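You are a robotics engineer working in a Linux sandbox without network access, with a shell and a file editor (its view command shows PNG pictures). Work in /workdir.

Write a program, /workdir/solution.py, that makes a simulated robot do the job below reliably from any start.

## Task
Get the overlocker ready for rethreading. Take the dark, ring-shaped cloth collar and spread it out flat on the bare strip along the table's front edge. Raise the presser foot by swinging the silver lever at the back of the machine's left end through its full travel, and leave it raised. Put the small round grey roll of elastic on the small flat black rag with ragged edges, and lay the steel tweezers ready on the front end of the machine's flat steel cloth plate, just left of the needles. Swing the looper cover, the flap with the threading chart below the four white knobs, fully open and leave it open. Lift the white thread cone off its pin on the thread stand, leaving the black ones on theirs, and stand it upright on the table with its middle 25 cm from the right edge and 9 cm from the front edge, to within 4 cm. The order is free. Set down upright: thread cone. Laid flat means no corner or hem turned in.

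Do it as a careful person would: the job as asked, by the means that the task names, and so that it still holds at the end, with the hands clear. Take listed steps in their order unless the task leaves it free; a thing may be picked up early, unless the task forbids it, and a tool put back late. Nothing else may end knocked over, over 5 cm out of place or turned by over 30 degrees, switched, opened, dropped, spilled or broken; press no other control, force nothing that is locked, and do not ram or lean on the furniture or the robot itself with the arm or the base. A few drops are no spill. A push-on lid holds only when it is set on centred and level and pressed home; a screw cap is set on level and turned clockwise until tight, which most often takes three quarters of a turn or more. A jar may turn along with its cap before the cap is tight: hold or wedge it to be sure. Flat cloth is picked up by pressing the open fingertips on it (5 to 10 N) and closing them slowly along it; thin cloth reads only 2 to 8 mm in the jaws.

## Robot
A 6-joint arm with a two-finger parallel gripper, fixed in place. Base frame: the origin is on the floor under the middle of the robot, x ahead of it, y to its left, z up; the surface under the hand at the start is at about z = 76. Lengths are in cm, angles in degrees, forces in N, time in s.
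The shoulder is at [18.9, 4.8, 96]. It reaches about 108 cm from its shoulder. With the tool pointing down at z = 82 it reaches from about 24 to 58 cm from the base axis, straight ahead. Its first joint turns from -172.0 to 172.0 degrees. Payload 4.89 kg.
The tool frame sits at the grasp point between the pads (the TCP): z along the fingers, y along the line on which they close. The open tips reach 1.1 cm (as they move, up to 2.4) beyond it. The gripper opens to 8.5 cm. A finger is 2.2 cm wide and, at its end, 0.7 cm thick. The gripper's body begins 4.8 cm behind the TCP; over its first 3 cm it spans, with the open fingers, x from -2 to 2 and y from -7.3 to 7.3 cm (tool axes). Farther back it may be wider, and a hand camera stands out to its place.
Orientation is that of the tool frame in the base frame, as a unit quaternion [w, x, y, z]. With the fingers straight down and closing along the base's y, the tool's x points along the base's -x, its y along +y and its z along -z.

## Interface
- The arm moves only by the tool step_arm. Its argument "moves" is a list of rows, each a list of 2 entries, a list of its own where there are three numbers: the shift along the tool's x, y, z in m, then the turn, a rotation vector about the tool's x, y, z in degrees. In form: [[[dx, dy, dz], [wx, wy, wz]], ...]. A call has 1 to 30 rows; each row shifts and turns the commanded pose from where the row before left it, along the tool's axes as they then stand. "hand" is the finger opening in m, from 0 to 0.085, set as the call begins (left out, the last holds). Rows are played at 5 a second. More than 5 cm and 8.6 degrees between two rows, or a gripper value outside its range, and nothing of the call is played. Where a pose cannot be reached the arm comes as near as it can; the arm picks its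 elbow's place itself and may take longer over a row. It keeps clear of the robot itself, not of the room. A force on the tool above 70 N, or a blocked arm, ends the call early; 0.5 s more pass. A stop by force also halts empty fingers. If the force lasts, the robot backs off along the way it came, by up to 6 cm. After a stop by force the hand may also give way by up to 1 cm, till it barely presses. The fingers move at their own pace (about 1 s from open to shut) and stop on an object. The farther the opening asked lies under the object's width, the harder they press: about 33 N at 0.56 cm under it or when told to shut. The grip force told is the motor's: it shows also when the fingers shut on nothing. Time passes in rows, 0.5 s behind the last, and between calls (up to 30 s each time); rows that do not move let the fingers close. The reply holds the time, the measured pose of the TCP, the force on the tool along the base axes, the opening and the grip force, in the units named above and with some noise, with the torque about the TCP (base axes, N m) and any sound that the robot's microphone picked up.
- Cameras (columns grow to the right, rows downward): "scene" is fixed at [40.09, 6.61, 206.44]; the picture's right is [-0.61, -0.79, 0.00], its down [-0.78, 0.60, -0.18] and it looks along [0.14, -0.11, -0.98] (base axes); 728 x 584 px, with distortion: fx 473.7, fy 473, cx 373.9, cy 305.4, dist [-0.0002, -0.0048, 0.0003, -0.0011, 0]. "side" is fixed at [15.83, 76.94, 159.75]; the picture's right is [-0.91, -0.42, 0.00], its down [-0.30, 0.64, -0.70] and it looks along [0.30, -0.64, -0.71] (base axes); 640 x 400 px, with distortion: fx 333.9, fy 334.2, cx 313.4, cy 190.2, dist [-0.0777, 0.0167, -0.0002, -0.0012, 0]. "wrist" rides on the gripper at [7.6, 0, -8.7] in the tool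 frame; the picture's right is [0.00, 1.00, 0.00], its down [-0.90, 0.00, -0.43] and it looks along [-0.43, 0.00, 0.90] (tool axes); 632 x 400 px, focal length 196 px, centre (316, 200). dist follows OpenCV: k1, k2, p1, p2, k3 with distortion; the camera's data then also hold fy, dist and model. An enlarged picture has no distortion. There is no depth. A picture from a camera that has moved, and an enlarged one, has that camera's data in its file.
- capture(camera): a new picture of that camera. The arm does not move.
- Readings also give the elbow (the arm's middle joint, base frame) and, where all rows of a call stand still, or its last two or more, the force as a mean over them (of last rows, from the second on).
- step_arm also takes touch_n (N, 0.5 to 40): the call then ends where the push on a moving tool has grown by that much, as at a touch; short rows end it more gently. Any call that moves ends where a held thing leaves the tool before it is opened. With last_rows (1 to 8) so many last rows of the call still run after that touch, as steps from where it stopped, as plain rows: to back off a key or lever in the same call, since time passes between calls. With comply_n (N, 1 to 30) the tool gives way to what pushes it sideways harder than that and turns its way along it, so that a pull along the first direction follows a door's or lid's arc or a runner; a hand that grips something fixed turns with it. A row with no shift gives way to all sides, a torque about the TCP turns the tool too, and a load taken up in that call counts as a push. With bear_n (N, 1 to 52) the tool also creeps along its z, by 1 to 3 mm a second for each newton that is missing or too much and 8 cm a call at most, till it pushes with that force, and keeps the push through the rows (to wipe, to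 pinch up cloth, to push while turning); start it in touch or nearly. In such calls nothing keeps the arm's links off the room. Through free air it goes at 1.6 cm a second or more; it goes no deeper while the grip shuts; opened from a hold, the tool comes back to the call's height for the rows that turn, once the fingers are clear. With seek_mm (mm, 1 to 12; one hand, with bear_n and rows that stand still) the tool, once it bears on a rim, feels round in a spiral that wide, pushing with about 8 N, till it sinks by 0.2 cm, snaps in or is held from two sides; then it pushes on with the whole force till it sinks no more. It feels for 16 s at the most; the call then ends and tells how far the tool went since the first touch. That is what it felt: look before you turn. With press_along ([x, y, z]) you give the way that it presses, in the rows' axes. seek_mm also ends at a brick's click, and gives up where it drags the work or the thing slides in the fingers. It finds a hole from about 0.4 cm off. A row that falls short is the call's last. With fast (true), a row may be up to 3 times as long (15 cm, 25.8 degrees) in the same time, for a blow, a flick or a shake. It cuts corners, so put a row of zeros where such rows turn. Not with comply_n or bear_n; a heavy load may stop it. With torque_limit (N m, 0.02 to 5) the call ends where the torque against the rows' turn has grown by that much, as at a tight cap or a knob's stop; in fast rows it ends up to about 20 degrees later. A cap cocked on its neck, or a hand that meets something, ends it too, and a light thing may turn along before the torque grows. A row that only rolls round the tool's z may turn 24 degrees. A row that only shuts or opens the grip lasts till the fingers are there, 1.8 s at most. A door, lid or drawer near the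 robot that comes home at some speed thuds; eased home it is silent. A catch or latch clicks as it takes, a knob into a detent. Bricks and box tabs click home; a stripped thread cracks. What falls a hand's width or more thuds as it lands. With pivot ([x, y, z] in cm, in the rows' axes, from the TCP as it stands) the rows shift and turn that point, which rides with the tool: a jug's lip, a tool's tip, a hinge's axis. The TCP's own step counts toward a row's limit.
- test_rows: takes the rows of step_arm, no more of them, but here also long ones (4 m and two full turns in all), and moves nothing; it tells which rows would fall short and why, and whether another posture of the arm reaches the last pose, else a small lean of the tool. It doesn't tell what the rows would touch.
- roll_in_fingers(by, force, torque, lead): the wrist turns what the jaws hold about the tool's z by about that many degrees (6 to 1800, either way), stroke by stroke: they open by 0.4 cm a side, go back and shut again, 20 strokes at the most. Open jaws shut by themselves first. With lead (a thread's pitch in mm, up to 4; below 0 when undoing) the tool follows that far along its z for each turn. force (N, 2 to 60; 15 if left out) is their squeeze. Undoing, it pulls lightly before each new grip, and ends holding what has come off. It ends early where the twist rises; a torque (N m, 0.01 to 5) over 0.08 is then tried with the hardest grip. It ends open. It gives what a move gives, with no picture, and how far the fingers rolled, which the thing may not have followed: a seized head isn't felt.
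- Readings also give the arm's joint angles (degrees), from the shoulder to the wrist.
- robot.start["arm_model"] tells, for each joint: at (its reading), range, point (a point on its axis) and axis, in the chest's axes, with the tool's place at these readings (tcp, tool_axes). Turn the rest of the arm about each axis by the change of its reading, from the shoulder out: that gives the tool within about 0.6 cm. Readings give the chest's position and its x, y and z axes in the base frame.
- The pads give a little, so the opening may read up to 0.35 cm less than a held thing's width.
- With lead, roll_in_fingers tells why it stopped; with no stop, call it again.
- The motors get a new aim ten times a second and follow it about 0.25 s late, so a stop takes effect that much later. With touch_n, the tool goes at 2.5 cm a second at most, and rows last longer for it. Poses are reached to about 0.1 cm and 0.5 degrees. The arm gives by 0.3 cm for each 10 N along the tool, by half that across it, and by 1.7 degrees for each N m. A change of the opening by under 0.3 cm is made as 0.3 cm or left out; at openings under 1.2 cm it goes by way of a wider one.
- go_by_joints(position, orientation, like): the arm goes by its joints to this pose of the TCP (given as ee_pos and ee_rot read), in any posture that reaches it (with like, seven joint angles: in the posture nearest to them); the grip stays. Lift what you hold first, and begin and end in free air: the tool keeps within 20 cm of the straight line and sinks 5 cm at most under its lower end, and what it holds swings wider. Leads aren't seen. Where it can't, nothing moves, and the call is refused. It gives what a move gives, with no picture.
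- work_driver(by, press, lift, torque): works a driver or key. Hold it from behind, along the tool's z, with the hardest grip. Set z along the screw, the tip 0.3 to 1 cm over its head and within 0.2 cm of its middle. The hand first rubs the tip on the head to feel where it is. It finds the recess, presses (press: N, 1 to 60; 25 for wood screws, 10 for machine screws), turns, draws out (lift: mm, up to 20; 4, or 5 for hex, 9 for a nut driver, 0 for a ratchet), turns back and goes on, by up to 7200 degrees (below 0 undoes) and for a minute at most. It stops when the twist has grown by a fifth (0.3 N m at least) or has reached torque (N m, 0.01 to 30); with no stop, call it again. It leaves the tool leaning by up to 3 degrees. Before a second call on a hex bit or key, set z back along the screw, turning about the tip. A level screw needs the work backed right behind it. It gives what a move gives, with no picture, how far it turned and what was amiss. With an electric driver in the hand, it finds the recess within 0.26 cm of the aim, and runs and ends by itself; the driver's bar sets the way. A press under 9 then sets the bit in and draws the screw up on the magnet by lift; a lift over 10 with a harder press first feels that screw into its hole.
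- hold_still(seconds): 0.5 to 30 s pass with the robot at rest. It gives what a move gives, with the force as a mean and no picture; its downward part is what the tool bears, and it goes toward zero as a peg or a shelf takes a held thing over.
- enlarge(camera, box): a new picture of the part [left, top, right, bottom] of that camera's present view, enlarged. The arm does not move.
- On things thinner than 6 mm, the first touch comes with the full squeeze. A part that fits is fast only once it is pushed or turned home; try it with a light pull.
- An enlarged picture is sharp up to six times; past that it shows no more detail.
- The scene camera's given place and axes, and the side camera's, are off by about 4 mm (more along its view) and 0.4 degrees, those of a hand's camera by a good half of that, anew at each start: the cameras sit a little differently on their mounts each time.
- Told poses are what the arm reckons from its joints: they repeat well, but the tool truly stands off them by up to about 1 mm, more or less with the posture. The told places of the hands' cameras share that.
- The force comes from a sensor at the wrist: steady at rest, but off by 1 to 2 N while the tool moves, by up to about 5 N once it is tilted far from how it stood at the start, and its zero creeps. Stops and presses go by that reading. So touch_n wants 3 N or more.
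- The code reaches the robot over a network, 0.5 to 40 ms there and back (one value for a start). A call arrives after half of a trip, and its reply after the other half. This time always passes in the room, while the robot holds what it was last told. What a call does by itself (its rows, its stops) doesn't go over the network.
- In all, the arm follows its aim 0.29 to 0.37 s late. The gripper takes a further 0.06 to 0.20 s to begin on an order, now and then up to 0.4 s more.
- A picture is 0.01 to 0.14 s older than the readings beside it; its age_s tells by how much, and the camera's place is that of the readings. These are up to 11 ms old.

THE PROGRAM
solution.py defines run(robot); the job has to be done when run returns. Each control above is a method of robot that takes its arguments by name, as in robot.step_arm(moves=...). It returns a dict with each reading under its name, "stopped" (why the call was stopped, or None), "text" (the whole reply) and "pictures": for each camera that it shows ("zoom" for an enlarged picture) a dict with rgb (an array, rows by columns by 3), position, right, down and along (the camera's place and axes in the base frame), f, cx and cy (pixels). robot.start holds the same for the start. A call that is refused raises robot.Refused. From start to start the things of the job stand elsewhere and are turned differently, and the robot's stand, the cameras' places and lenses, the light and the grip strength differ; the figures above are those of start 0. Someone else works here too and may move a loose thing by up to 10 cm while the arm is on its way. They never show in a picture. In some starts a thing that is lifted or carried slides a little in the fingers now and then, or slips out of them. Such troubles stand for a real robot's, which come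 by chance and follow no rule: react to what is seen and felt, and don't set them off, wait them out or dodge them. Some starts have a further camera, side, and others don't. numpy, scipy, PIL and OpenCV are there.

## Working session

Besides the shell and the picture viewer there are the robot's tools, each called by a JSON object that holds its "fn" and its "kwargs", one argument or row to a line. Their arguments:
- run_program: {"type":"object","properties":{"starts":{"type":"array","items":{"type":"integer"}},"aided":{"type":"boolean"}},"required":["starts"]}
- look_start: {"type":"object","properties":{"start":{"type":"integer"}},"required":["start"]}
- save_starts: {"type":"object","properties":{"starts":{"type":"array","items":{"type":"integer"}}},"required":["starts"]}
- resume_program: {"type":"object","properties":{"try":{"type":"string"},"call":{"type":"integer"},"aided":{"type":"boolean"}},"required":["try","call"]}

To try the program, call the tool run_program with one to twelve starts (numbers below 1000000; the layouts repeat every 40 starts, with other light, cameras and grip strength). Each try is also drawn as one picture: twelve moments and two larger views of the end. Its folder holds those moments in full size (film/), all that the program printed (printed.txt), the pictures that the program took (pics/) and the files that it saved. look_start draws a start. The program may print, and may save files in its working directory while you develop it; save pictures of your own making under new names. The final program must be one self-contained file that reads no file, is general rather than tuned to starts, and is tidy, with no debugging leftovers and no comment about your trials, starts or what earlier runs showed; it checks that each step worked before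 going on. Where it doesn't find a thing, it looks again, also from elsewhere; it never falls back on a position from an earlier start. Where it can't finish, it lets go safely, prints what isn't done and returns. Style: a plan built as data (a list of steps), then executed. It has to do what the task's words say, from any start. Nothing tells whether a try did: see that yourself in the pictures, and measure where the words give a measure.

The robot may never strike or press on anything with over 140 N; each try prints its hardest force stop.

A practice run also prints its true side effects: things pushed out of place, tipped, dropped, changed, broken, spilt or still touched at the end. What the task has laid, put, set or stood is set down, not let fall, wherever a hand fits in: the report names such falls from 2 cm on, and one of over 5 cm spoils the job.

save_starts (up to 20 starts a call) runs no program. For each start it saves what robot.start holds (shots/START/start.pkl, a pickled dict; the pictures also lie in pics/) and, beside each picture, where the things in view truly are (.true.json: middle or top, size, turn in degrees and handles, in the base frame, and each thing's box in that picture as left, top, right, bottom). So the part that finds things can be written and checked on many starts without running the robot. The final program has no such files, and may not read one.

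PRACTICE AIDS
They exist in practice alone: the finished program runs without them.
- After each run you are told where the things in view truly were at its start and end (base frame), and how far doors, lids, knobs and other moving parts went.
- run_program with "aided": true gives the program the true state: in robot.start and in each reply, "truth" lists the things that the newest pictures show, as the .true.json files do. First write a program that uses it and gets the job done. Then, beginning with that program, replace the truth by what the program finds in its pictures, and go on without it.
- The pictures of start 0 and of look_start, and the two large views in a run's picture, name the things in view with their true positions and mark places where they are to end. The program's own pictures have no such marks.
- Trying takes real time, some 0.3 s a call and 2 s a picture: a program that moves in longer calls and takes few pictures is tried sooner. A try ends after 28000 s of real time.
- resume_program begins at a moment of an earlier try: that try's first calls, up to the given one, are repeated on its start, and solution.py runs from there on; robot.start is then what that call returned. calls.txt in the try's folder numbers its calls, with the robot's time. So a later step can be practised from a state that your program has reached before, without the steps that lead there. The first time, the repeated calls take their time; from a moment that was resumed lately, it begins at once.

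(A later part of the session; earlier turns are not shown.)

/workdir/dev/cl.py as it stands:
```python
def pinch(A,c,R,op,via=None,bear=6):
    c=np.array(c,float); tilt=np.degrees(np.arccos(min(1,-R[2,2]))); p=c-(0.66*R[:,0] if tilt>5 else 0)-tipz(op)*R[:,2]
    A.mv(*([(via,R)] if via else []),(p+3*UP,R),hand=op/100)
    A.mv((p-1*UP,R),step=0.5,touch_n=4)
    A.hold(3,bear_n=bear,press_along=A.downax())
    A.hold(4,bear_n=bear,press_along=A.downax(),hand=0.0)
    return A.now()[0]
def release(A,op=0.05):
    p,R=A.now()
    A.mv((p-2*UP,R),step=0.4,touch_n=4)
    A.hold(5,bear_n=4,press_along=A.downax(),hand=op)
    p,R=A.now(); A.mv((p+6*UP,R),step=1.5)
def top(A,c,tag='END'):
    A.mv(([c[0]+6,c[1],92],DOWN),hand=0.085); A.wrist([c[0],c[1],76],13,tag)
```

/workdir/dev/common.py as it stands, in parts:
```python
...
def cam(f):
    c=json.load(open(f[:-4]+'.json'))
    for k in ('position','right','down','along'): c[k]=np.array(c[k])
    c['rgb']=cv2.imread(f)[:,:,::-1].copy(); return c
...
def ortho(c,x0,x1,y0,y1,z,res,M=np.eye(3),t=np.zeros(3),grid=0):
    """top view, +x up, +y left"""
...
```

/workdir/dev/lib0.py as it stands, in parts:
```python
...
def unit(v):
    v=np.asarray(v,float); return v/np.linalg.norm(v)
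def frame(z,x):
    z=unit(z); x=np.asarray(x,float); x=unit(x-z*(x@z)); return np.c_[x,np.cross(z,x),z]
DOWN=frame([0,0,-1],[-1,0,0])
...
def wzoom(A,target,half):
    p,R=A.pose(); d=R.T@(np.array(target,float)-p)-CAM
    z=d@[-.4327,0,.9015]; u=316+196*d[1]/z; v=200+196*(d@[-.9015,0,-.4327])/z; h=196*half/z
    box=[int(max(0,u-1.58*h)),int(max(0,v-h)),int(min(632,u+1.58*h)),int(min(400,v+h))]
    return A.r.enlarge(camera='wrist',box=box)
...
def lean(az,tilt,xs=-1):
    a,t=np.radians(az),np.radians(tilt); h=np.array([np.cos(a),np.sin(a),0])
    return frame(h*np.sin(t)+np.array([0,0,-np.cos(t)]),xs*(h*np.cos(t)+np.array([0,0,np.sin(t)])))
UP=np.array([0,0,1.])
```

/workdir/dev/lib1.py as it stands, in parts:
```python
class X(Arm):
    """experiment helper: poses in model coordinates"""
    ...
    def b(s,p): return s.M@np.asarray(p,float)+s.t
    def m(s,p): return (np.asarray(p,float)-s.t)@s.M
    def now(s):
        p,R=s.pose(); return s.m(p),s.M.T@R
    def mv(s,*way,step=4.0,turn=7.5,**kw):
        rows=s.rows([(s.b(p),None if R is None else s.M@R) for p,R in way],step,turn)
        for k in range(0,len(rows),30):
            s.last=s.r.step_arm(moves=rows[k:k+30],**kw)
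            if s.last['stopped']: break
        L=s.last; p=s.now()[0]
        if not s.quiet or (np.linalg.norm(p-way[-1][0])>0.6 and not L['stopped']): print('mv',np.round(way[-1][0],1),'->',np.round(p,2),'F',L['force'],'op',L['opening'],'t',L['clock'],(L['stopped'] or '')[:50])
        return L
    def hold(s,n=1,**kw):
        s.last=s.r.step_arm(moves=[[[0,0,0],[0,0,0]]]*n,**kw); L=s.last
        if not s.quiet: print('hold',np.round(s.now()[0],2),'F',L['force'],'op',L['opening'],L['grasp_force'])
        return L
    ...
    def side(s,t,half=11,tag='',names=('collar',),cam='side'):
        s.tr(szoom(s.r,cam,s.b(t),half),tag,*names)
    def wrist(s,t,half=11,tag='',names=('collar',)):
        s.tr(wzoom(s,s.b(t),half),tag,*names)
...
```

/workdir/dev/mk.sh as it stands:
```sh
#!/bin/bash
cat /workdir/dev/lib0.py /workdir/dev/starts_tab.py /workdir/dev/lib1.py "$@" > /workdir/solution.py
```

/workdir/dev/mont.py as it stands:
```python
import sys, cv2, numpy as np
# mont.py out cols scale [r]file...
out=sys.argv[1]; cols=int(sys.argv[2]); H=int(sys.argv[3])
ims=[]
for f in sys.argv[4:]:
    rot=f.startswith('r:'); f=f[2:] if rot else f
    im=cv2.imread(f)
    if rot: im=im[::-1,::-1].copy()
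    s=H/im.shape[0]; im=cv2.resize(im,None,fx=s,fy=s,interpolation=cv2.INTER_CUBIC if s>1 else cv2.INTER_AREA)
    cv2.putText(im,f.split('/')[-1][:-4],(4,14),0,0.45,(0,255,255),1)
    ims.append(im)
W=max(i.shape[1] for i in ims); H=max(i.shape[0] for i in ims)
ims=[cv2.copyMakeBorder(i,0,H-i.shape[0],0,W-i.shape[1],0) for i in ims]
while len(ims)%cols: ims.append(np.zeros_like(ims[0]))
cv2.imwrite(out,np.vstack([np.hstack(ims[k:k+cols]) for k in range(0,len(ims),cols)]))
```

{"fn": "resume_program", "kwargs": {
  "try": "runs/006_start13",
  "call": 19,
  "aided": true
}}

```text
start 13: the program ran to its end; ended at 56 s after 16 calls; force stops 0; side effects: none; picture: runs/008_start13/film.png
truly, at the start (base frame, cm): collar middle [63.3, 8.1, 80.2], its own corners [[61.8, 10.7, 76.1], [60.1, 3.6, 77.1], [66.8, 3.4, 82.6], [68.8, 12.4, 76.3]], 67% lying open; sewing table front top [35.5, 1.0, 76.0], turned -90.0 degrees; foot lifter lever middle [83.0, 4.8, 95.0], turned to -0.0 degrees (shut 0.0, open 40.0); elastic roll middle [52.3, -15.0, 76.6], turned -13.0 degrees; rag middle [60.2, -37.3, 76.2], its own corners [[58.2, -28.6, 76.1], [55.3, -43.9, 76.2], [65.9, -44.8, 76.1], [64.4, -30.1, 76.1]], 100% lying open; tweezers middle [40.8, -11.6, 76.4], turned 130.0 degrees; cloth plate top [66.0, 3.0, 82.5], turned -90.0 degrees; looper cover middle [66.7, -13.4, 84.5], turned to -0.0 degrees (shut 0.0, open 80.0); part-used thread cone middle [78.2, -47.4, 98.4], turned -30.0 degrees
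truly, at the end (base frame, cm): collar middle [32.9, 31.4, 76.6], its own corners [[28.9, 37.5, 76.5], [32.6, 27.5, 76.5], [37.5, 26.4, 76.1], [37.5, 37.5, 76.5]], 93% lying open; sewing table front top [35.5, 1.0, 76.0], turned -90.0 degrees; foot lifter lever middle [83.0, 4.8, 95.0], turned to -0.0 degrees (shut 0.0, open 40.0); elastic roll middle [52.3, -15.0, 76.6], turned -13.0 degrees; rag middle [60.2, -37.3, 76.2], its own corners [[58.2, -28.6, 76.1], [55.3, -43.9, 76.2], [65.9, -44.8, 76.1], [64.4, -30.1, 76.1]], 100% lying open; tweezers middle [40.8, -11.6, 76.4], turned 130.0 degrees; cloth plate top [66.0, 3.0, 82.5], turned -90.0 degrees; looper cover middle [66.7, -13.4, 84.5], turned to -0.0 degrees (shut 0.0, open 80.0); part-used thread cone middle [78.2, -47.4, 98.4], turned -30.0 degrees; shirt front piece middle [66.5, 28.0, 76.3], its own corners [[54.1, 39.9, 76.3], [57.5, 16.7, 76.3], [83.1, 21.7, 76.1], [72.7, 37.2, 76.5]], 100% lying open; needle bar middle [69.1, -1.6, 87.6], slid to 0.0 (shut 0.0, open 2.0); lamp head middle [65.2, -2.2, 108.6], turned to 0.0 degrees (shut -50.0, open 50.0)
truly, parts that move: foot lifter lever turns from 0 (shut) to 40 (open) degrees: -0 at the start, -0 to -0 on the way, -0 at the end; looper cover turns from 0 (shut) to 80 (open) degrees: -0 at the start, -0 to -0 on the way, -0 at the end; lamp head turns from -50 (shut) to 50 (open) degrees: 0 at the start, 0 to 0 on the way, 0 at the end; needle bar slides from 0 (shut) to 20 (open) mm: 0 at the start, 0 to 0 on the way, 0 at the end; tweezers arm turns from 0 (shut) to 4 (open) degrees: -0 at the start, -0 to -0 on the way, -0 at the end
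    open 1.0 top 78.1 c [34.6 20.5 76.5] own [[29.4, 26.4, 76.5], [35.7, 17.2, 77.1], [38.7, 14.3, 76.2], [38.0, 29.6, 76.1]]
    open 0.92 top 78.2 c [34.  20.6 76.7] own [[30.2, 27.0, 76.3], [34.3, 17.2, 77.2], [37.5, 14.5, 76.1], [38.0, 29.5, 76.9]]
    open 0.87 top 78.1 c [33.5 21.  76.6] own [[29.8, 27.4, 76.4], [33.3, 17.1, 76.1], [37.4, 15.4, 76.1], [36.2, 29.8, 76.9]]
    open 0.9 top 78.3 c [33.5 21.6 76.7] own [[29.6, 27.4, 76.2], [32.7, 17.6, 76.1], [38.6, 17.1, 76.1], [37.4, 27.2, 76.1]]
   END open 0.93 top 78.0 c [32.9 21.4 76.6] own [[28.9, 27.5, 76.5], [32.6, 17.5, 76.5], [37.5, 16.4, 76.1], [37.5, 27.5, 76.5]]
```

```bash
cd /workdir; python3 dev/mont.py dev/m.png 5 240 $(ls runs/008_start13/pics/*zoom.png)
```

```text
(no output)
```

View /workdir/dev/m.png

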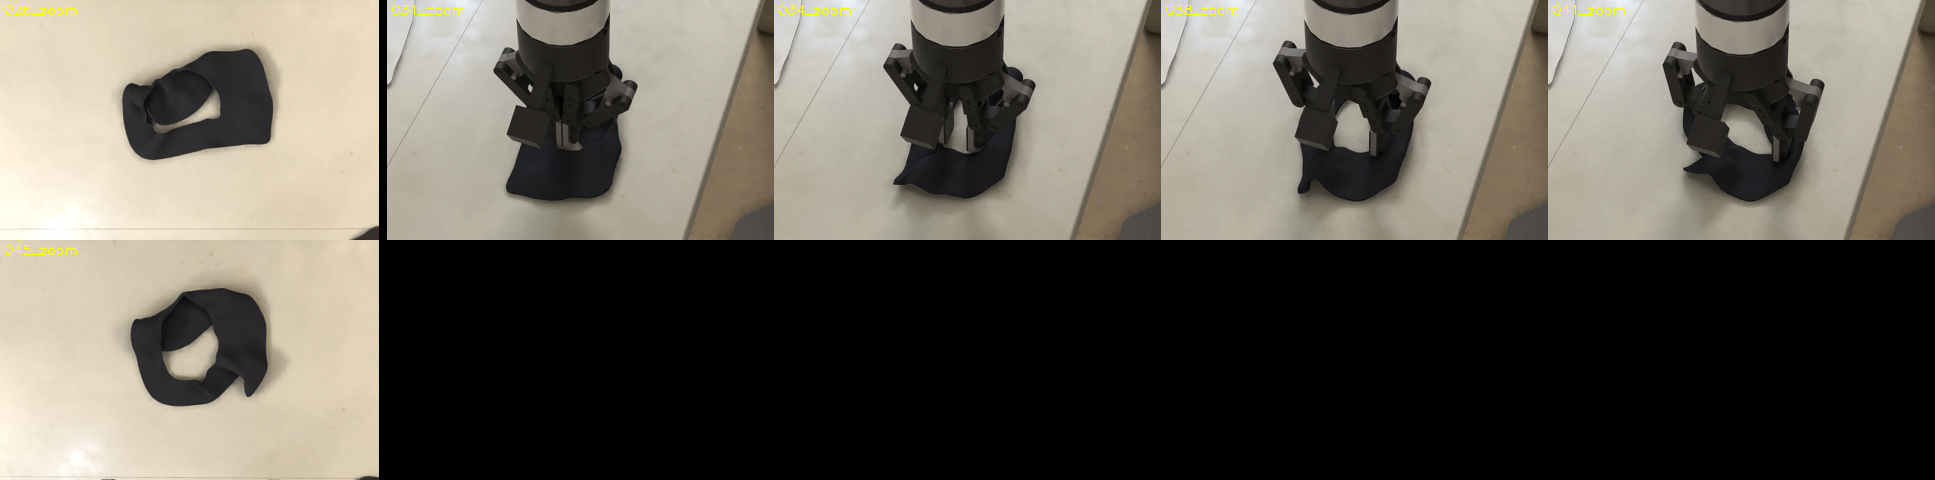

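```bash
cd /workdir/dev; cat >> cl.py <<'E'
def own(A,r):
    for t in r['truth']:
        if t['name']=='collar': return np.array([A.m(c) for c in t['own_corners']]),A.m(t['centre']),t
def top2(A,c,tag):
    A.mv(([c[0]+6,c[1],92],DOWN),hand=0.085); r=wzoom(A,A.b([c[0],c[1],76]),13); C,c,t=own(A,r)
    print(tag,'open',t['lies_open'],'top',t['top_z'],'sides',np.round(np.linalg.norm(C-np.roll(C,-1,0),axis=1),1),'diag',np.round(np.linalg.norm(C[:2]-C[2:],axis=1),1))
    return C,c
def yawR(d):
    """vertical tool, closing axis (tool y) along +-d, the one nearer to DOWN; returns R and the sign of d along tool y"""
    d=unit([d[0],d[1],0]); s=1 if d[1]>=0 else -1
    return frame([0,0,-1],np.cross(s*d,[0,0,-1])),s
def lay(A,s,c,hang,run,op=0.03,shots=True,speed=1):
    """drag toward s*y"""
    R=DOWN; c=np.array([c[0],c[1],0.]); d=np.array([0,s,0.])
    a=c+d*(6.5-run)
    A.mv((a+[0,0,78.5+hang+3],R),step=3); A.hold(3)
    if shots: A.side(a+[0,0,86])
    A.mv((a+[0,0,78.5+hang],R),(c+d*6.5+[0,0,79.3],R),step=speed)
    release(A,op)
E
cat > e6.py <<'E'
def run(robot):
    A=X(robot); A.quiet=True; A.tr=lambda *a:None
    A.mv(([45,-5,112],DOWN))
    R=lean(0,30); p=pinch(A,[{13:62.5,16:62.9}[A.id],-6.2,82.6],R,2.4,[50,-5,100])
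    A.mv((p+[-1,1,5],R),(p+[-5,3,13],R),step=1.5)
    c=[36,22,76]
    lay(A,-1,c,15,17); C,m=top2(A,c,'first')
    for (i,j,inset,op,hang) in {13:[(0,3,2.0,3.5,14),(1,2,1.0,2.4,15),(2,3,1.0,2.4,11),(0,1,1.0,2.4,11)],16:[(2,3,1.0,2.4,11),(0,3,2.0,3.5,14),(0,3,2.0,3.5,14),(1,2,1.0,2.4,15)]}[A.id]:
        mid=(C[i]+C[j])/2; e=C[i]-C[j]; n=unit([e[1],-e[0],0]); n*=np.sign(n@(mid-m)); R,s=yawR(n)
        q=mid-n*(inset-0.7); q[2]=76.2
        p=pinch(A,q,R,op); A.mv((p-n*3+UP*6,R),(p-n*5+UP*(hang+3),R),step=1.5)
        lay(A,s,c,hang,hang+2); C,m=top2(A,c,(i,j))
E
./mk.sh cl.py e6.py
```

```text
(no output)
```

{"fn": "run_program", "kwargs": {
  "starts": [13,16],
  "aided": true
}}

```text
start 13: the program ran to its end; ended at 143 s after 71 calls; force stops 0; side effects: none; picture: runs/009_start13/film.png
truly, at the start (base frame, cm): collar middle [63.3, 8.1, 80.2], its own corners [[61.8, 10.7, 76.1], [60.1, 3.6, 77.1], [66.8, 3.4, 82.6], [68.8, 12.4, 76.3]], 67% lying open; sewing table front top [35.5, 1.0, 76.0], turned -90.0 degrees; foot lifter lever middle [83.0, 4.8, 95.0], turned to -0.0 degrees (shut 0.0, open 40.0); elastic roll middle [52.3, -15.0, 76.6], turned -13.0 degrees; rag middle [60.2, -37.3, 76.2], its own corners [[58.2, -28.6, 76.1], [55.3, -43.9, 76.2], [65.9, -44.8, 76.1], [64.4, -30.1, 76.1]], 100% lying open; tweezers middle [40.8, -11.6, 76.4], turned 130.0 degrees; cloth plate top [66.0, 3.0, 82.5], turned -90.0 degrees; looper cover middle [66.7, -13.4, 84.5], turned to -0.0 degrees (shut 0.0, open 80.0); part-used thread cone middle [78.2, -47.4, 98.4], turned -30.0 degrees
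truly, at the end (base frame, cm): collar middle [37.1, 33.7, 76.7], its own corners [[31.4, 30.0, 76.5], [42.8, 28.2, 76.1], [37.8, 33.7, 76.4], [28.5, 38.6, 76.1]], 97% lying open; sewing table front top [35.5, 1.0, 76.0], turned -90.0 degrees; foot lifter lever middle [83.0, 4.8, 95.0], turned to -0.0 degrees (shut 0.0, open 40.0); elastic roll middle [52.3, -15.0, 76.6], turned -13.0 degrees; rag middle [60.2, -37.3, 76.2], its own corners [[58.2, -28.6, 76.1], [55.3, -43.9, 76.2], [65.9, -44.8, 76.1], [64.4, -30.1, 76.1]], 100% lying open; tweezers middle [40.8, -11.6, 76.4], turned 130.0 degrees; cloth plate top [66.0, 3.0, 82.5], turned -90.0 degrees; looper cover middle [66.7, -13.4, 84.5], turned to -0.0 degrees (shut 0.0, open 80.0); part-used thread cone middle [78.2, -47.4, 98.4], turned -30.0 degrees; shirt front piece middle [66.5, 28.0, 76.3], its own corners [[54.1, 39.9, 76.3], [57.5, 16.7, 76.3], [83.1, 21.7, 76.1], [72.7, 37.2, 76.5]], 100% lying open; needle bar middle [69.1, -1.6, 87.6], slid to 0.0 (shut 0.0, open 2.0); lamp head middle [65.2, -2.2, 108.6], turned to 0.0 degrees (shut -50.0, open 50.0)
truly, parts that move: foot lifter lever turns from 0 (shut) to 40 (open) degrees: -0 at the start, -0 to -0 on the way, -0 at the end; looper cover turns from 0 (shut) to 80 (open) degrees: -0 at the start, -0 to -0 on the way, -0 at the end; lamp head turns from -50 (shut) to 50 (open) degrees: 0 at the start, 0 to 0 on the way, 0 at the end; left needle tension knob turns from -120 (shut) to 120 (open) degrees: 0 at the start, 0 to 0 on the way, 0 at the end; right needle tension knob turns from -120 (shut) to 120 (open) degrees: 0 at the start, 0 to 0 on the way, 0 at the end; foot pressure screw turns from -180 (shut) to 180 (open) degrees: 0 at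 the start, 0 to 0 on the way, 0 at the end; needle bar slides from 0 (shut) to 20 (open) mm: 0 at the start, 0 to 0 on the way, 0 at the end; upper looper tension knob turns from -120 (shut) to 120 (open) degrees: 0 at the start, 0 to 0 on the way, 0 at the end
first open 1.0 top 78.3 sides [11.  11.3 15.4  9.1] diag [15.1 17.7]
(0, 3) open 1.0 top 77.4 sides [11.6 11.4 14.6  9. ] diag [15.2 17.6]
(1, 2) open 1.0 top 77.6 sides [11.5 11.1 15.5  9.1] diag [14.7 18.3]
(2, 3) open 0.97 top 78.8 sides [11.5  7.4 10.8  9.1] diag [ 7.2 17.9]
(0, 1) open 0.97 top 78.8 sides [11.5  7.4 10.5  9.1] diag [ 7.4 17.7]

start 16: the program ran to its end; ended at 142 s after 71 calls; force stops 0; side effects: none; picture: runs/009_start16/film.png
truly, at the start (base frame, cm): collar middle [63.3, 8.1, 80.2], its own corners [[61.8, 10.7, 76.1], [60.1, 3.6, 77.1], [66.8, 3.4, 82.6], [68.8, 12.4, 76.3]], 67% lying open; sewing table front top [35.5, 1.0, 76.0], turned -90.0 degrees; foot lifter lever middle [83.0, 4.8, 95.0], turned to -0.0 degrees (shut 0.0, open 40.0); elastic roll middle [45.1, -12.8, 76.6], turned -109.0 degrees; rag middle [60.2, -37.3, 76.2], its own corners [[58.2, -28.6, 76.1], [55.3, -43.9, 76.2], [65.9, -44.8, 76.1], [64.4, -30.1, 76.1]], 100% lying open; tweezers middle [57.2, -17.4, 76.4], turned -82.0 degrees; cloth plate top [66.0, 3.0, 82.5], turned -90.0 degrees; looper cover middle [66.7, -13.4, 84.5], turned to -0.0 degrees (shut 0.0, open 80.0); part-used thread cone middle [78.2, -47.4, 98.4], turned -30.0 degrees; lamp head middle [65.2, -2.2, 108.6], turned to 0.0 degrees (shut -50.0, open 50.0)
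truly, at the end (base frame, cm): collar middle [31.3, 30.8, 76.5], its own corners [[36.5, 27.5, 76.3], [34.0, 38.6, 76.1], [32.2, 32.4, 76.1], [30.8, 20.6, 76.1]], 100% lying open; sewing table front top [35.5, 1.0, 76.0], turned -90.0 degrees; foot lifter lever middle [83.0, 4.8, 95.0], turned to -0.0 degrees (shut 0.0, open 40.0); elastic roll middle [45.1, -12.8, 76.6], turned -109.0 degrees; rag middle [60.2, -37.3, 76.2], its own corners [[58.2, -28.6, 76.1], [55.3, -43.9, 76.2], [65.9, -44.8, 76.1], [64.4, -30.1, 76.1]], 100% lying open; tweezers middle [57.2, -17.4, 76.4], turned -82.0 degrees; cloth plate top [66.0, 3.0, 82.5], turned -90.0 degrees; looper cover middle [66.7, -13.4, 84.5], turned to -0.0 degrees (shut 0.0, open 80.0); part-used thread cone middle [78.2, -47.4, 98.4], turned -30.0 degrees; shirt front piece middle [66.5, 28.0, 76.3], its own corners [[54.1, 39.9, 76.3], [57.5, 16.7, 76.3], [83.1, 21.7, 76.1], [72.7, 37.2, 76.5]], 100% lying open; needle bar middle [69.1, -1.6, 87.6], slid to 0.0 (shut 0.0, open 2.0); lamp head middle [65.2, -2.2, 108.6], turned to 0.0 degrees (shut -50.0, open 50.0)
truly, parts that move: foot lifter lever turns from 0 (shut) to 40 (open) degrees: -0 at the start, -0 to -0 on the way, -0 at the end; looper cover turns from 0 (shut) to 80 (open) degrees: -0 at the start, -0 to -0 on the way, -0 at the end; lamp head turns from -50 (shut) to 50 (open) degrees: 0 at the start, 0 to 0 on the way, 0 at the end; left needle tension knob turns from -120 (shut) to 120 (open) degrees: 0 at the start, 0 to 0 on the way, 0 at the end; right needle tension knob turns from -120 (shut) to 120 (open) degrees: 0 at the start, 0 to 0 on the way, 0 at the end; foot pressure screw turns from -180 (shut) to 180 (open) degrees: 0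 at the start, 0 to 0 on the way, 0 at the end; upper looper tension knob turns from -120 (shut) to 120 (open) degrees: 0 at the start, 0 to 0 on the way, 0 at the end; needle bar slides from 0 (shut) to 20 (open) mm: 0 at the start, 0 to 0 on the way, 0 at the end
first open 0.85 top 78.0 sides [ 9.8  6.7 12.9  5.9] diag [11.5 13.9]
(2, 3) open 0.76 top 78.9 sides [4.  6.7 9.7 9.2] diag [ 5.8 12.7]
(0, 3) open 0.88 top 79.0 sides [ 7.7  7.5 14.9  5.7] diag [ 9.5 13. ]
(0, 3) open 0.63 top 78.4 sides [8.2 4.  9.7 5.6] diag [ 6.2 12.8]
(1, 2) open 1.0 top 77.8 sides [11.4  6.5 11.9  9. ] diag [ 6.5 18.3]
```

```bash
cd /workdir; python3 dev/mont.py dev/m.png 6 200 $(ls runs/009_start1*/pics/*zoom.png)
```

```text
(no output)
```

View /workdir/dev/m.png

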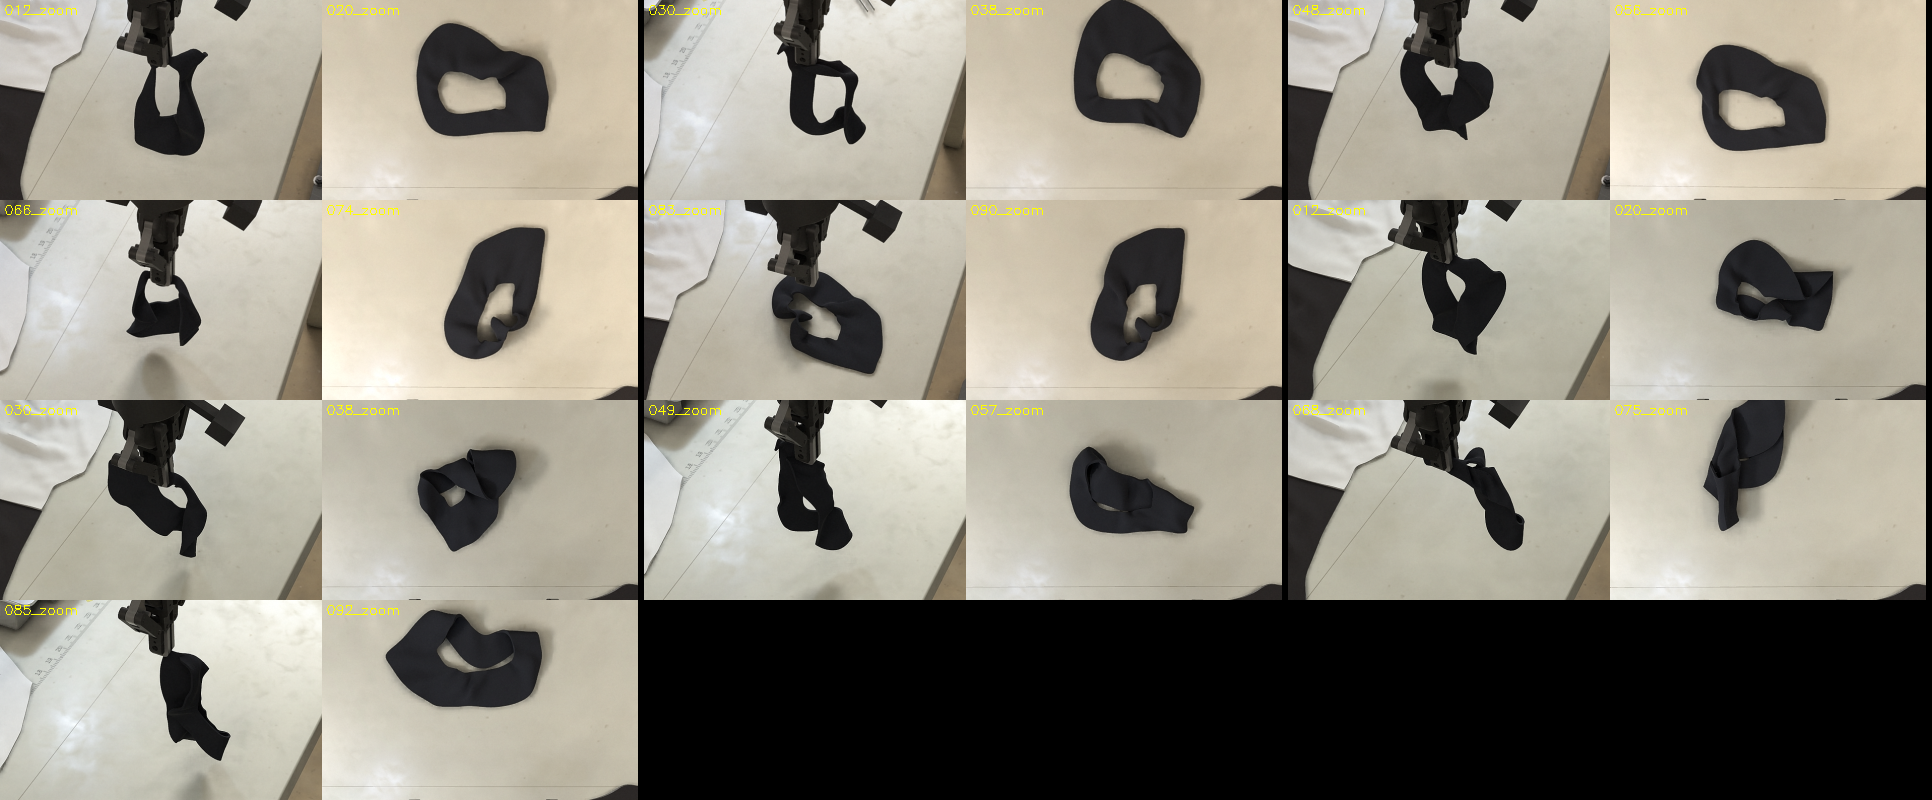

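```bash
cd /workdir/dev; python3 -c "
from common import *
o=[]
for n,c in (('020',(35,22)),('038',(33,22)),('056',(36,20))):
    a=ortho(cam(f'/workdir/runs/009_start13/pics/{n}_zoom.png'),c[0]-10,c[0]+10,c[1]-11,c[1]+11,76.4,0.04,t=np.array([0,10,0]))
    a=(255*np.clip(a/110.,0,1)**0.9).astype(np.uint8); o.append(a)
cv2.imwrite('m.png',np.hstack(o))"
```

```text
(no output)
```

View /workdir/dev/m.png

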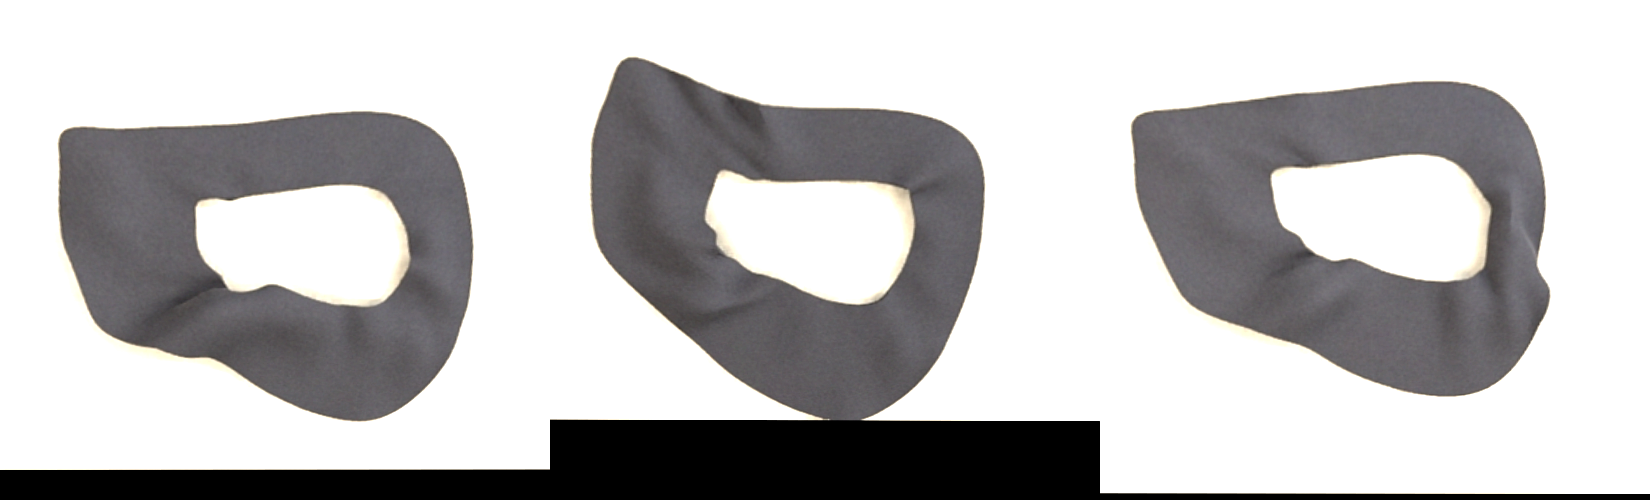

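```bash
cd /workdir/dev; cat > e7.py <<'E'
def find(A,name,c):
    r=wzoom(A,A.b(c),10)
    return [t for t in r['truth'] if t['name']==name][0]
def grasp_low(A,c,R,op):
    tilt=np.degrees(np.arccos(min(1,-R[2,2]))); low=1.1*np.sin(np.radians(tilt))
    p=np.array([c[0],c[1],76+low+0.15])-2.4*R[:,2]
    A.mv((p+6*UP,R),hand=op/100); A.mv((p+1*UP,R),step=1.5); A.mv((p,R),step=0.4,touch_n=4)
    A.hold(4,hand=0.0); return p
def run(robot):
    A=X(robot); T={t['name']:t for t in robot.start['truth']}
    A.mv(([45,-24,105],DOWN)); A.mv(([56,-27,92],DOWN)); A.wrist([57,-27,76],8,'',('tweezers',))
    # roll
    c=A.m(T['elastic roll']['centre']); p=grasp_low(A,c,DOWN,6)
    A.mv((p+4*UP,DOWN),([50,-40,82.5],DOWN),([60.3,-47.2,82],DOWN),step=2.5); A.mv(([60.3,-47.2,77.5],DOWN),step=0.4,touch_n=3)
    A.hold(3,hand=0.055); A.mv(([60.3,-47.2,86],DOWN),([52,-35,90],DOWN)); A.wrist([60,-47,76],8,'',('elastic roll','rag'))
    # collar out of the way
    A.mv(([45,-10,100],DOWN)); A.quiet=True
    R=lean(0,30); p=pinch(A,[62.5,-6.2,82.6],R,2.4,[50,-5,100])
    A.mv((p+[-1,1,5],R),(p+[-5,3,13],R),step=1.5); lay(A,-1,[36,22,76],15,17,shots=False); top2(A,[36,22,76],'collar'); A.quiet=False
    # tweezers
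    c=A.m(T['tweezers']['centre']); az=T['tweezers']['yaw']; R=lean(az,25)
    A.mv(([48,-20,95],R)); p=grasp_low(A,c,R,2.0); A.wrist(c,6,'',('tweezers',))
    A.mv((p+4*UP,R),step=1.5); R2=lean(-25,25); g=np.array([67,-6,82.5+0.46+0.15])-2.4*R2[:,2]
    A.mv(([48,-15,84],R2),(g+[-13,6,2.5],R2),step=3); A.wrist(A.now()[0],8,'',('tweezers',)); A.mv((g+[0,0,2],R2),step=2); A.mv((g-0.6*UP,R2),step=0.3,touch_n=3)
    A.hold(3,hand=0.025); A.mv((g-R2[:,2]*3+UP*2,R2),step=1); A.mv((g+[-10,5,6],R2)); A.wrist([67,-6,82.5],8,'',('tweezers',))
    # lever
    R=lean(-90,10); A.mv(([60,8,104],R),([83,2,104],R),hand=0.0)
    def pad(a,r=6.2,h=0.5):
        a=np.radians(a); return np.array([83.1,-9+r*np.cos(a)+h*np.sin(a),95-r*np.sin(a)+h*np.cos(a)])-2.4*R[:,2]
    A.mv((pad(-15),R),step=2); A.wrist([83,-3,95],5,'',('foot lifter lever',))
    for a in (0,10,20,30,36,42,48):
        L=A.mv((pad(a),R),step=0.4,touch_n=12); L=A.hold(2)
        if L['force'][2]>20: break
    print(L['text'][-200:]); A.wrist([83,-3,92],5,'',('foot lifter lever',))
    A.mv((A.now()[0]+[0,2,2],R),([83,2,104],R),step=1.5); A.wrist([83,-3,92],6,'',('foot lifter lever',))
    A.mv(([60,8,104],R),([48,-10,100],DOWN))
    # cover
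    R=lean(0,55); 
    def tab(a,R,dx=-0.25,dz=11.35):
        a=np.radians(a); f=np.array([66.4+dx*np.cos(a)-dz*np.sin(a),-26.8,77.7+dz*np.cos(a)+dx*np.sin(a)])
        return f+1.1*R[:,0]-2.3*R[:,2]
    A.mv((tab(0,R)+[-6,0,0],R),hand=0.05); A.wrist([66,-27,89],5,'',('looper cover',))
    A.mv((tab(0,R)+[-1.5,0,0.6],R),step=2);A.mv((tab(0,R)+[1.0,0,0.6],R),step=0.3,touch_n=4); p=A.now()[0]; d=p-[0.3,0,0]-tab(0,R); print('offset',d)
    A.mv((p-[0.3,0,0],R)); A.hold(4,hand=0.02); A.wrist([66,-27,89],5,'',('looper cover',))
    for a in (3,6,10,20,30,40):
        ca,sa=np.cos(np.radians(a)),np.sin(np.radians(a))
        A.mv((tab(a,R,-0.25+d[0]-0.5*a/40,11.35+d[2]),R),step=0.5); A.hold(2)
    A.wrist([60,-27,86],6,'',('looper cover',))
    A.hold(3,hand=0.05); A.mv((A.now()[0]+[-8,0,8],R),step=2); A.wrist([60,-24,84],10,'',('looper cover',)); A.side([62,-24,84],12,'',())
E
./mk.sh cl.py e7.py
```

```text
(no output)
```

{"fn": "run_program", "kwargs": {
  "starts": [10],
  "aided": true
}}

```text
start 10: the program ran to its end; ended at 127 s after 86 calls; force stops 0; side effects: none; picture: runs/010_start10/film.png
truly, at the start (base frame, cm): collar middle [63.3, 8.1, 80.2], its own corners [[61.8, 10.7, 76.1], [60.1, 3.6, 77.1], [66.8, 3.4, 82.6], [68.8, 12.4, 76.3]], 67% lying open; sewing table front top [35.5, 1.0, 76.0], turned -90.0 degrees; foot lifter lever middle [83.0, 4.8, 95.0], turned to -0.0 degrees (shut 0.0, open 40.0); elastic roll middle [46.5, -11.4, 76.6], turned -48.0 degrees; rag middle [60.2, -37.3, 76.2], its own corners [[58.2, -28.6, 76.1], [55.3, -43.9, 76.2], [65.9, -44.8, 76.1], [64.4, -30.1, 76.1]], 100% lying open; tweezers middle [57.2, -17.4, 76.4], turned -82.0 degrees; cloth plate top [66.0, 3.0, 82.5], turned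 -90.0 degrees; looper cover middle [66.7, -13.4, 84.5], turned to -0.0 degrees (shut 0.0, open 80.0); part-used thread cone middle [78.2, -47.4, 98.4], turned -30.0 degrees; lamp head middle [65.2, -2.2, 108.6], turned to 0.0 degrees (shut -50.0, open 50.0); foot pressure screw middle [75.8, -1.0, 100.6], turned to 0.0 degrees (shut -180.0, open 180.0); left needle tension knob middle [65.8, -9.9, 93.7], turned to 0.0 degrees (shut -120.0, open 120.0)
truly, at the end (base frame, cm): collar middle [35.0, 32.2, 76.6], its own corners [[29.5, 37.8, 76.4], [36.6, 28.8, 76.2], [39.1, 26.2, 76.1], [37.8, 41.7, 76.1]], 98% lying open; sewing table front top [35.5, 1.0, 76.0], turned -90.0 degrees; foot lifter lever middle [83.0, 3.9, 92.6], turned to 40.0 degrees (shut 0.0, open 40.0); elastic roll middle [60.3, -37.2, 76.7], turned -48.0 degrees; rag middle [60.2, -37.3, 76.1], its own corners [[58.2, -28.7, 76.1], [55.3, -44.0, 76.1], [65.9, -44.9, 76.1], [64.4, -30.1, 76.1]], 100% lying open; tweezers middle [56.8, -17.4, 76.4], turned -84.0 degrees; cloth plate top [66.0, 3.0, 82.5], turned -90.0 degrees; looper cover middle [62.5, -13.4, 83.2], turned to 38.2 degrees (shut 0.0, open 80.0); part-used thread cone middle [78.2, -47.4, 98.4], turned -30.0 degrees; upper looper tension knob middle [65.8, -16.3, 93.7], turned to 0.0 degrees (shut -120.0, open 120.0); lower looper tension knob middle [65.8, -19.5, 93.7], turned to 0.0 degrees (shut -120.0, open 120.0); right needle tension knob middle [65.8, -13.1, 93.7], turned to 0.0 degrees (shut -120.0, open 120.0); left needle tension knob middle [65.8, -9.9, 93.7], turned to 0.0 degrees (shut -120.0, open 120.0); tweezers arm middle [56.2, -17.3, 76.4], turned to -0.0 degrees (shut 0.0, open 4.0); taped pin magnet middle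 [59.8, -15.6, 76.8], turned -95.0 degrees; threading wire middle [60.8, -18.7, 76.2], turned -102.0 degrees
truly, parts that move: foot lifter lever turns from 0 (shut) to 40 (open) degrees: -0 at the start, -0 to 40 on the way, 40 at the end; looper cover turns from 0 (shut) to 80 (open) degrees: -0 at the start, -0 to 38.2 on the way, 38.2 at the end; lamp head turns from -50 (shut) to 50 (open) degrees: 0 at the start, 0 to 0 on the way, 0 at the end; foot pressure screw turns from -180 (shut) to 180 (open) degrees: 0 at the start, 0 to 0 on the way, 0 at the end; left needle tension knob turns from -120 (shut) to 120 (open) degrees: 0 at the start, 0 to 0 on the way, 0 at the end; right needle tension knob turns from -120 (shut) to 120 (open) degrees: 0 at the start, 0 to 0 on the way, 0 at the end; upper looper tension knob turns from -120 (shut) to 120 (open) degrees: 0 at the start, 0 to 0 on the way, 0 at the end; lower looper tension knob turns from -120 (shut) to 120 (open) degrees: 0 at the start, 0 to 0 on the way, 0 at the end
topped in row 2: the force on the tool changed by
hold [83.09 -3.17 94.18] F [0.6, 0.6, 2.5] op 0.0 17.1
mv [83.1 -4.1 93.1] -> [83.07 -3.17 94.18] F [1.0, 0.8, 1.0] op 0.0 t 92.8 stopped in row 4: the force on the tool changed by
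hold [83.08 -3.15 94.17] F [0.1, 0.3, 2.8] op 0.0 17.4
88.6]
elbow: [34.81, -0.2, 127.3]
joints allow a turn about the tool's z of: [80.0, -260.0]
chest position: [-0.01, -0.01, 95.98]
chest axes: [[1.0, 0.0, 0.0001], [0.0, 1.0, 0.0], [-0.0001, 0.0, 1.0]]
    foot lifter lever [83.  -6.1 92.6] {'now': 40.0}
mv [ 83   2 104] -> [ 82.98   1.99 103.96] F [0.2, -1.2, -0.7] op 0.0 t 96.1 
    foot lifter lever [83.  -6.1 92.6] {'now': 40.0}
mv [ 48 -10 100] -> [ 47.98 -10.03 100.17] F [0.2, 0.0, 0.1] op 0.0 t 100.6 
mv [ 57.6 -26.8  89.5] -> [ 57.54 -26.74  89.45] F [0.4, -0.9, 1.0] op 5.04 t 102.8 
    looper cover [ 66.7 -23.4  84.5] {'now': -0.0}
mv [ 62.1 -26.8  90.1] -> [ 62.18 -26.79  90.05] F [-0.4, -0.1, 1.2] op 5.04 t 104.1 
mv [ 64.6 -26.8  90.1] -> [ 64.09 -26.86  90.1 ] F [-0.5, -0.8, 1.4] op 5.04 t 106.4 stopped in row 9: the force on the tool changed by
offset [ 0.15498378 -0.06        0.63184145]
mv [ 63.8 -26.9  90.1] -> [ 63.84 -26.83  90.11] F [0.1, -0.6, 0.7] op 5.04 t 107.3 
hold [ 63.8  -26.76  90.11] F [0.0, 2.6, 0.8] op 3.48 26.9
    looper cover [ 66.7 -23.4  84.5] {'now': 0.0}
mv [ 63.1 -26.8  90.1] -> [ 63.24 -26.75  90.05] F [4.2, 1.7, 0.9] op 3.48 t 110.2 
hold [ 63.23 -26.75  90.05] F [4.0, 1.9, 1.0] op 3.48 26.4
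mv [ 62.5 -26.8  90. ] -> [ 62.44 -26.77  89.98] F [3.4, 5.2, 1.0] op 3.48 t 112.2 
hold [ 62.45 -26.77  89.99] F [3.2, 4.8, 0.8] op 3.48 26.4
mv [ 61.6 -26.8  89.9] -> [ 61.64 -26.73  89.85] F [5.0, 6.2, 1.0] op 3.48 t 114.3 
hold [ 61.62 -26.73  89.85] F [4.9, 6.4, 1.0] op 3.48 27.2
mv [ 59.5 -26.8  89.3] -> [ 59.54 -26.75  89.22] F [6.4, 8.4, 1.2] op 3.48 t 116.9 
hold [ 59.53 -26.75  89.22] F [6.1, 8.2, 1.2] op 3.48 26.7
mv [ 57.5 -26.8  88.3] -> [ 57.57 -26.74  88.21] F [9.1, 6.2, 0.4] op 3.48 t 119.6 
hold [ 57.56 -26.74  88.2 ] F [8.2, 6.4, 0.7] op 3.48 26.7
mv [ 55.7 -26.8  86.9] -> [ 55.59 -27.11  87.32] F [0.9, -0.7, 1.0] op 2.04 t 122.0 stopped in row 5: the held thing left the tool; th
hold [ 55.57 -27.11  87.3 ] F [0.5, -0.4, 1.3] op 2.04 0.1
    looper cover [ 62.5 -23.4  83.2] {'now': 38.2}
hold [ 55.57 -27.1   87.3 ] F [0.6, -0.6, 1.2] op 5.04 0.1
mv [ 47.6 -27.1  95.3] -> [ 47.57 -27.06  95.31] F [0.5, -0.9, 0.3] op 5.04 t 126.8 
    looper cover [ 62.5 -23.4  83.2] {'now': 38.2}
```

```bash
cd /workdir; P=runs/010_start10; python3 dev/mont.py dev/m.png 4 290 $(ls $P/pics/*zoom.png); head -60 $P/printed.txt | cut -c1-150 | head -48
```

```text
mv [ 45 -24 105] -> [ 45.04 -23.98 104.98] F [0.4, -0.5, 0.0] op 8.52 t 2.5 
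mv [ 56 -27  92] -> [ 56.04 -27.01  92.06] F [-0.2, -0.4, 0.5] op 8.52 t 4.1 
    tweezers [ 57.2 -27.4  76.4] {'yaw': -82.0, 'tilt': 0}
mv [ 46.5 -21.4  84.6] -> [ 46.5  -21.45  84.48] F [0.1, -0.2, 0.2] op 6.04 t 5.5 
mv [ 46.5 -21.4  79.6] -> [ 46.44 -21.4   79.56] F [0.3, -0.3, 0.3] op 6.04 t 7.0 
mv [ 46.5 -21.4  78.6] -> [ 46.53 -21.42  78.56] F [0.1, -0.3, 0.8] op 6.04 t 8.2 
hold [ 46.53 -21.42  78.57] F [0.3, -0.6, 0.6] op 3.92 26.3
mv [ 60.3 -47.2  82. ] -> [ 60.23 -47.28  81.93] F [0.1, 0.0, 0.0] op 3.92 t 14.1 
mv [ 60.3 -47.2  77.5] -> [ 60.3  -47.21  78.7 ] F [0.6, -0.7, 1.7] op 3.92 t 16.8 stopped in row 11: the force on the tool changed b
hold [ 60.31 -47.21  78.7 ] F [0.1, -0.7, 0.4] op 5.47 0.1
mv [ 52 -35  90] -> [ 52.07 -34.93  89.99] F [0.2, -0.7, 0.1] op 5.47 t 20.3 
    elastic roll [ 60.3 -47.2  76.7] {'yaw': -48.0, 'tilt': 0}
    rag [ 60.2 -47.3  76.1] {}
mv [ 45 -10 100] -> [ 45.07 -10.04 100.03] F [0.2, -0.3, 0.5] op 5.47 t 22.3 
collar open 0.98 top 78.4 sides [11.5  3.6 15.6  9.2] diag [15.1 13. ]
mv [ 48 -20  95] -> [ 48.   -20.07  94.93] F [-0.1, -0.7, -0.1] op 8.52 t 52.7 
mv [ 57.1 -26.4  84.8] -> [ 57.   -26.37  84.79] F [0.3, -1.0, 0.3] op 1.96 t 54.1 
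mv [ 57.1 -26.4  79.8] -> [ 57.1  -26.5   80.22] F [-1.1, -2.3, 10.8] op 1.96 t 55.6 
mv [ 57.1 -26.4  78.8] -> [ 57.13 -26.53  80.24] F [0.5, -0.8, 2.7] op 1.99 t 56.6 stopped in row 2: the force on the tool changed by
hold [ 57.09 -26.48  80.23] F [-0.2, -0.5, 2.2] op 0.0 21.7
    tweezers [ 56.8 -27.4  76.4] {'yaw': -84.0, 'tilt': 0}
mv [ 57.1 -26.4  82.8] -> [ 57.   -26.37  82.77] F [0.0, -1.7, 0.1] op 0.0 t 59.5 
mv [53.1  0.4 87.8] -> [53.07  0.43 87.68] F [0.5, -1.1, 0.9] op 0.0 t 62.9 
    tweezers [ 56.8 -27.4  76.4] {'yaw': -84.0, 'tilt': 0}
mv [66.1 -5.6 87.3] -> [66.05 -5.53 87.33] F [0.0, -1.4, -0.1] op 0.0 t 65.2 
mv [66.1 -5.6 84.7] -> [66.08 -5.59 85.13] F [0.2, -0.8, 1.1] op 0.0 t 67.6 stopped in row 9: the force on the tool changed by
hold [66.07 -5.59 85.14] F [0.6, -0.8, 0.4] op 2.48 0.1
mv [64.9 -5.  90. ] -> [64.99 -5.01 89.92] F [0.6, -1.1, -0.4] op 2.48 t 71.3 
mv [56.1 -0.6 91.3] -> [56.08 -0.61 91.31] F [0.4, -1.0, -0.1] op 2.48 t 72.5 
    tweezers [ 56.8 -27.4  76.4] {'yaw': -84.0, 'tilt': 0}
mv [ 83   2 104] -> [ 83.07   1.89 103.92] F [-0.1, -1.0, -0.2] op 0.0 t 76.2 
mv [83.1 -2.7 99.5] -> [83.11 -2.65 99.42] F [0.1, -0.9, 0.4] op 0.0 t 77.6 
    foot lifter lever [83.  -5.2 95. ] {'now': -0.0}
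mv [83.1 -2.4 97.9] -> [83.12 -2.42 98.02] F [-1.0, -1.1, 4.2] op 0.0 t 79.1 
hold [83.12 -2.42 98.01] F [-0.8, -1.1, 4.0] op 0.0 16.9
mv [83.1 -2.4 96.8] -> [83.12 -2.41 96.89] F [0.7, -1.8, 5.1] op 0.0 t 81.5 
hold [83.12 -2.41 96.89] F [0.3, -2.2, 4.6] op 0.0 16.7
mv [83.1 -2.6 95.7] -> [83.09 -2.54 95.89] F [0.2, -0.3, 6.9] op 0.0 t 83.8 
hold [83.09 -2.55 95.89] F [0.2, -0.2, 6.6] op 0.0 16.5
mv [83.1 -3.  94.7] -> [83.1  -2.89 94.58] F [0.1, 0.5, 6.9] op 0.0 t 86.2 
hold [83.09 -2.89 94.57] F [0.2, 0.6, 6.3] op 0.0 16.9
mv [83.1 -3.3 94.1] -> [83.08 -3.17 94.17] F [0.5, 4.2, 6.1] op 0.0 t 88.3 
hold [83.08 -3.17 94.17] F [0.7, 4.0, 5.9] op 0.0 16.6
mv [83.1 -3.6 93.6] -> [83.07 -3.2  94.21] F [0.5, -0.3, 2.2] op 0.0 t 90.5 stopped in row 2: the force on the tool changed by
hold [83.09 -3.17 94.18] F [0.6, 0.6, 2.5] op 0.0 17.1
mv [83.1 -4.1 93.1] -> [83.07 -3.17 94.18] F [1.0, 0.8, 1.0] op 0.0 t 92.8 stopped in row 4: the force on the tool changed by
hold [83.08 -3.15 94.17] F [0.1, 0.3, 2.8] op 0.0 17.4
88.6]
```

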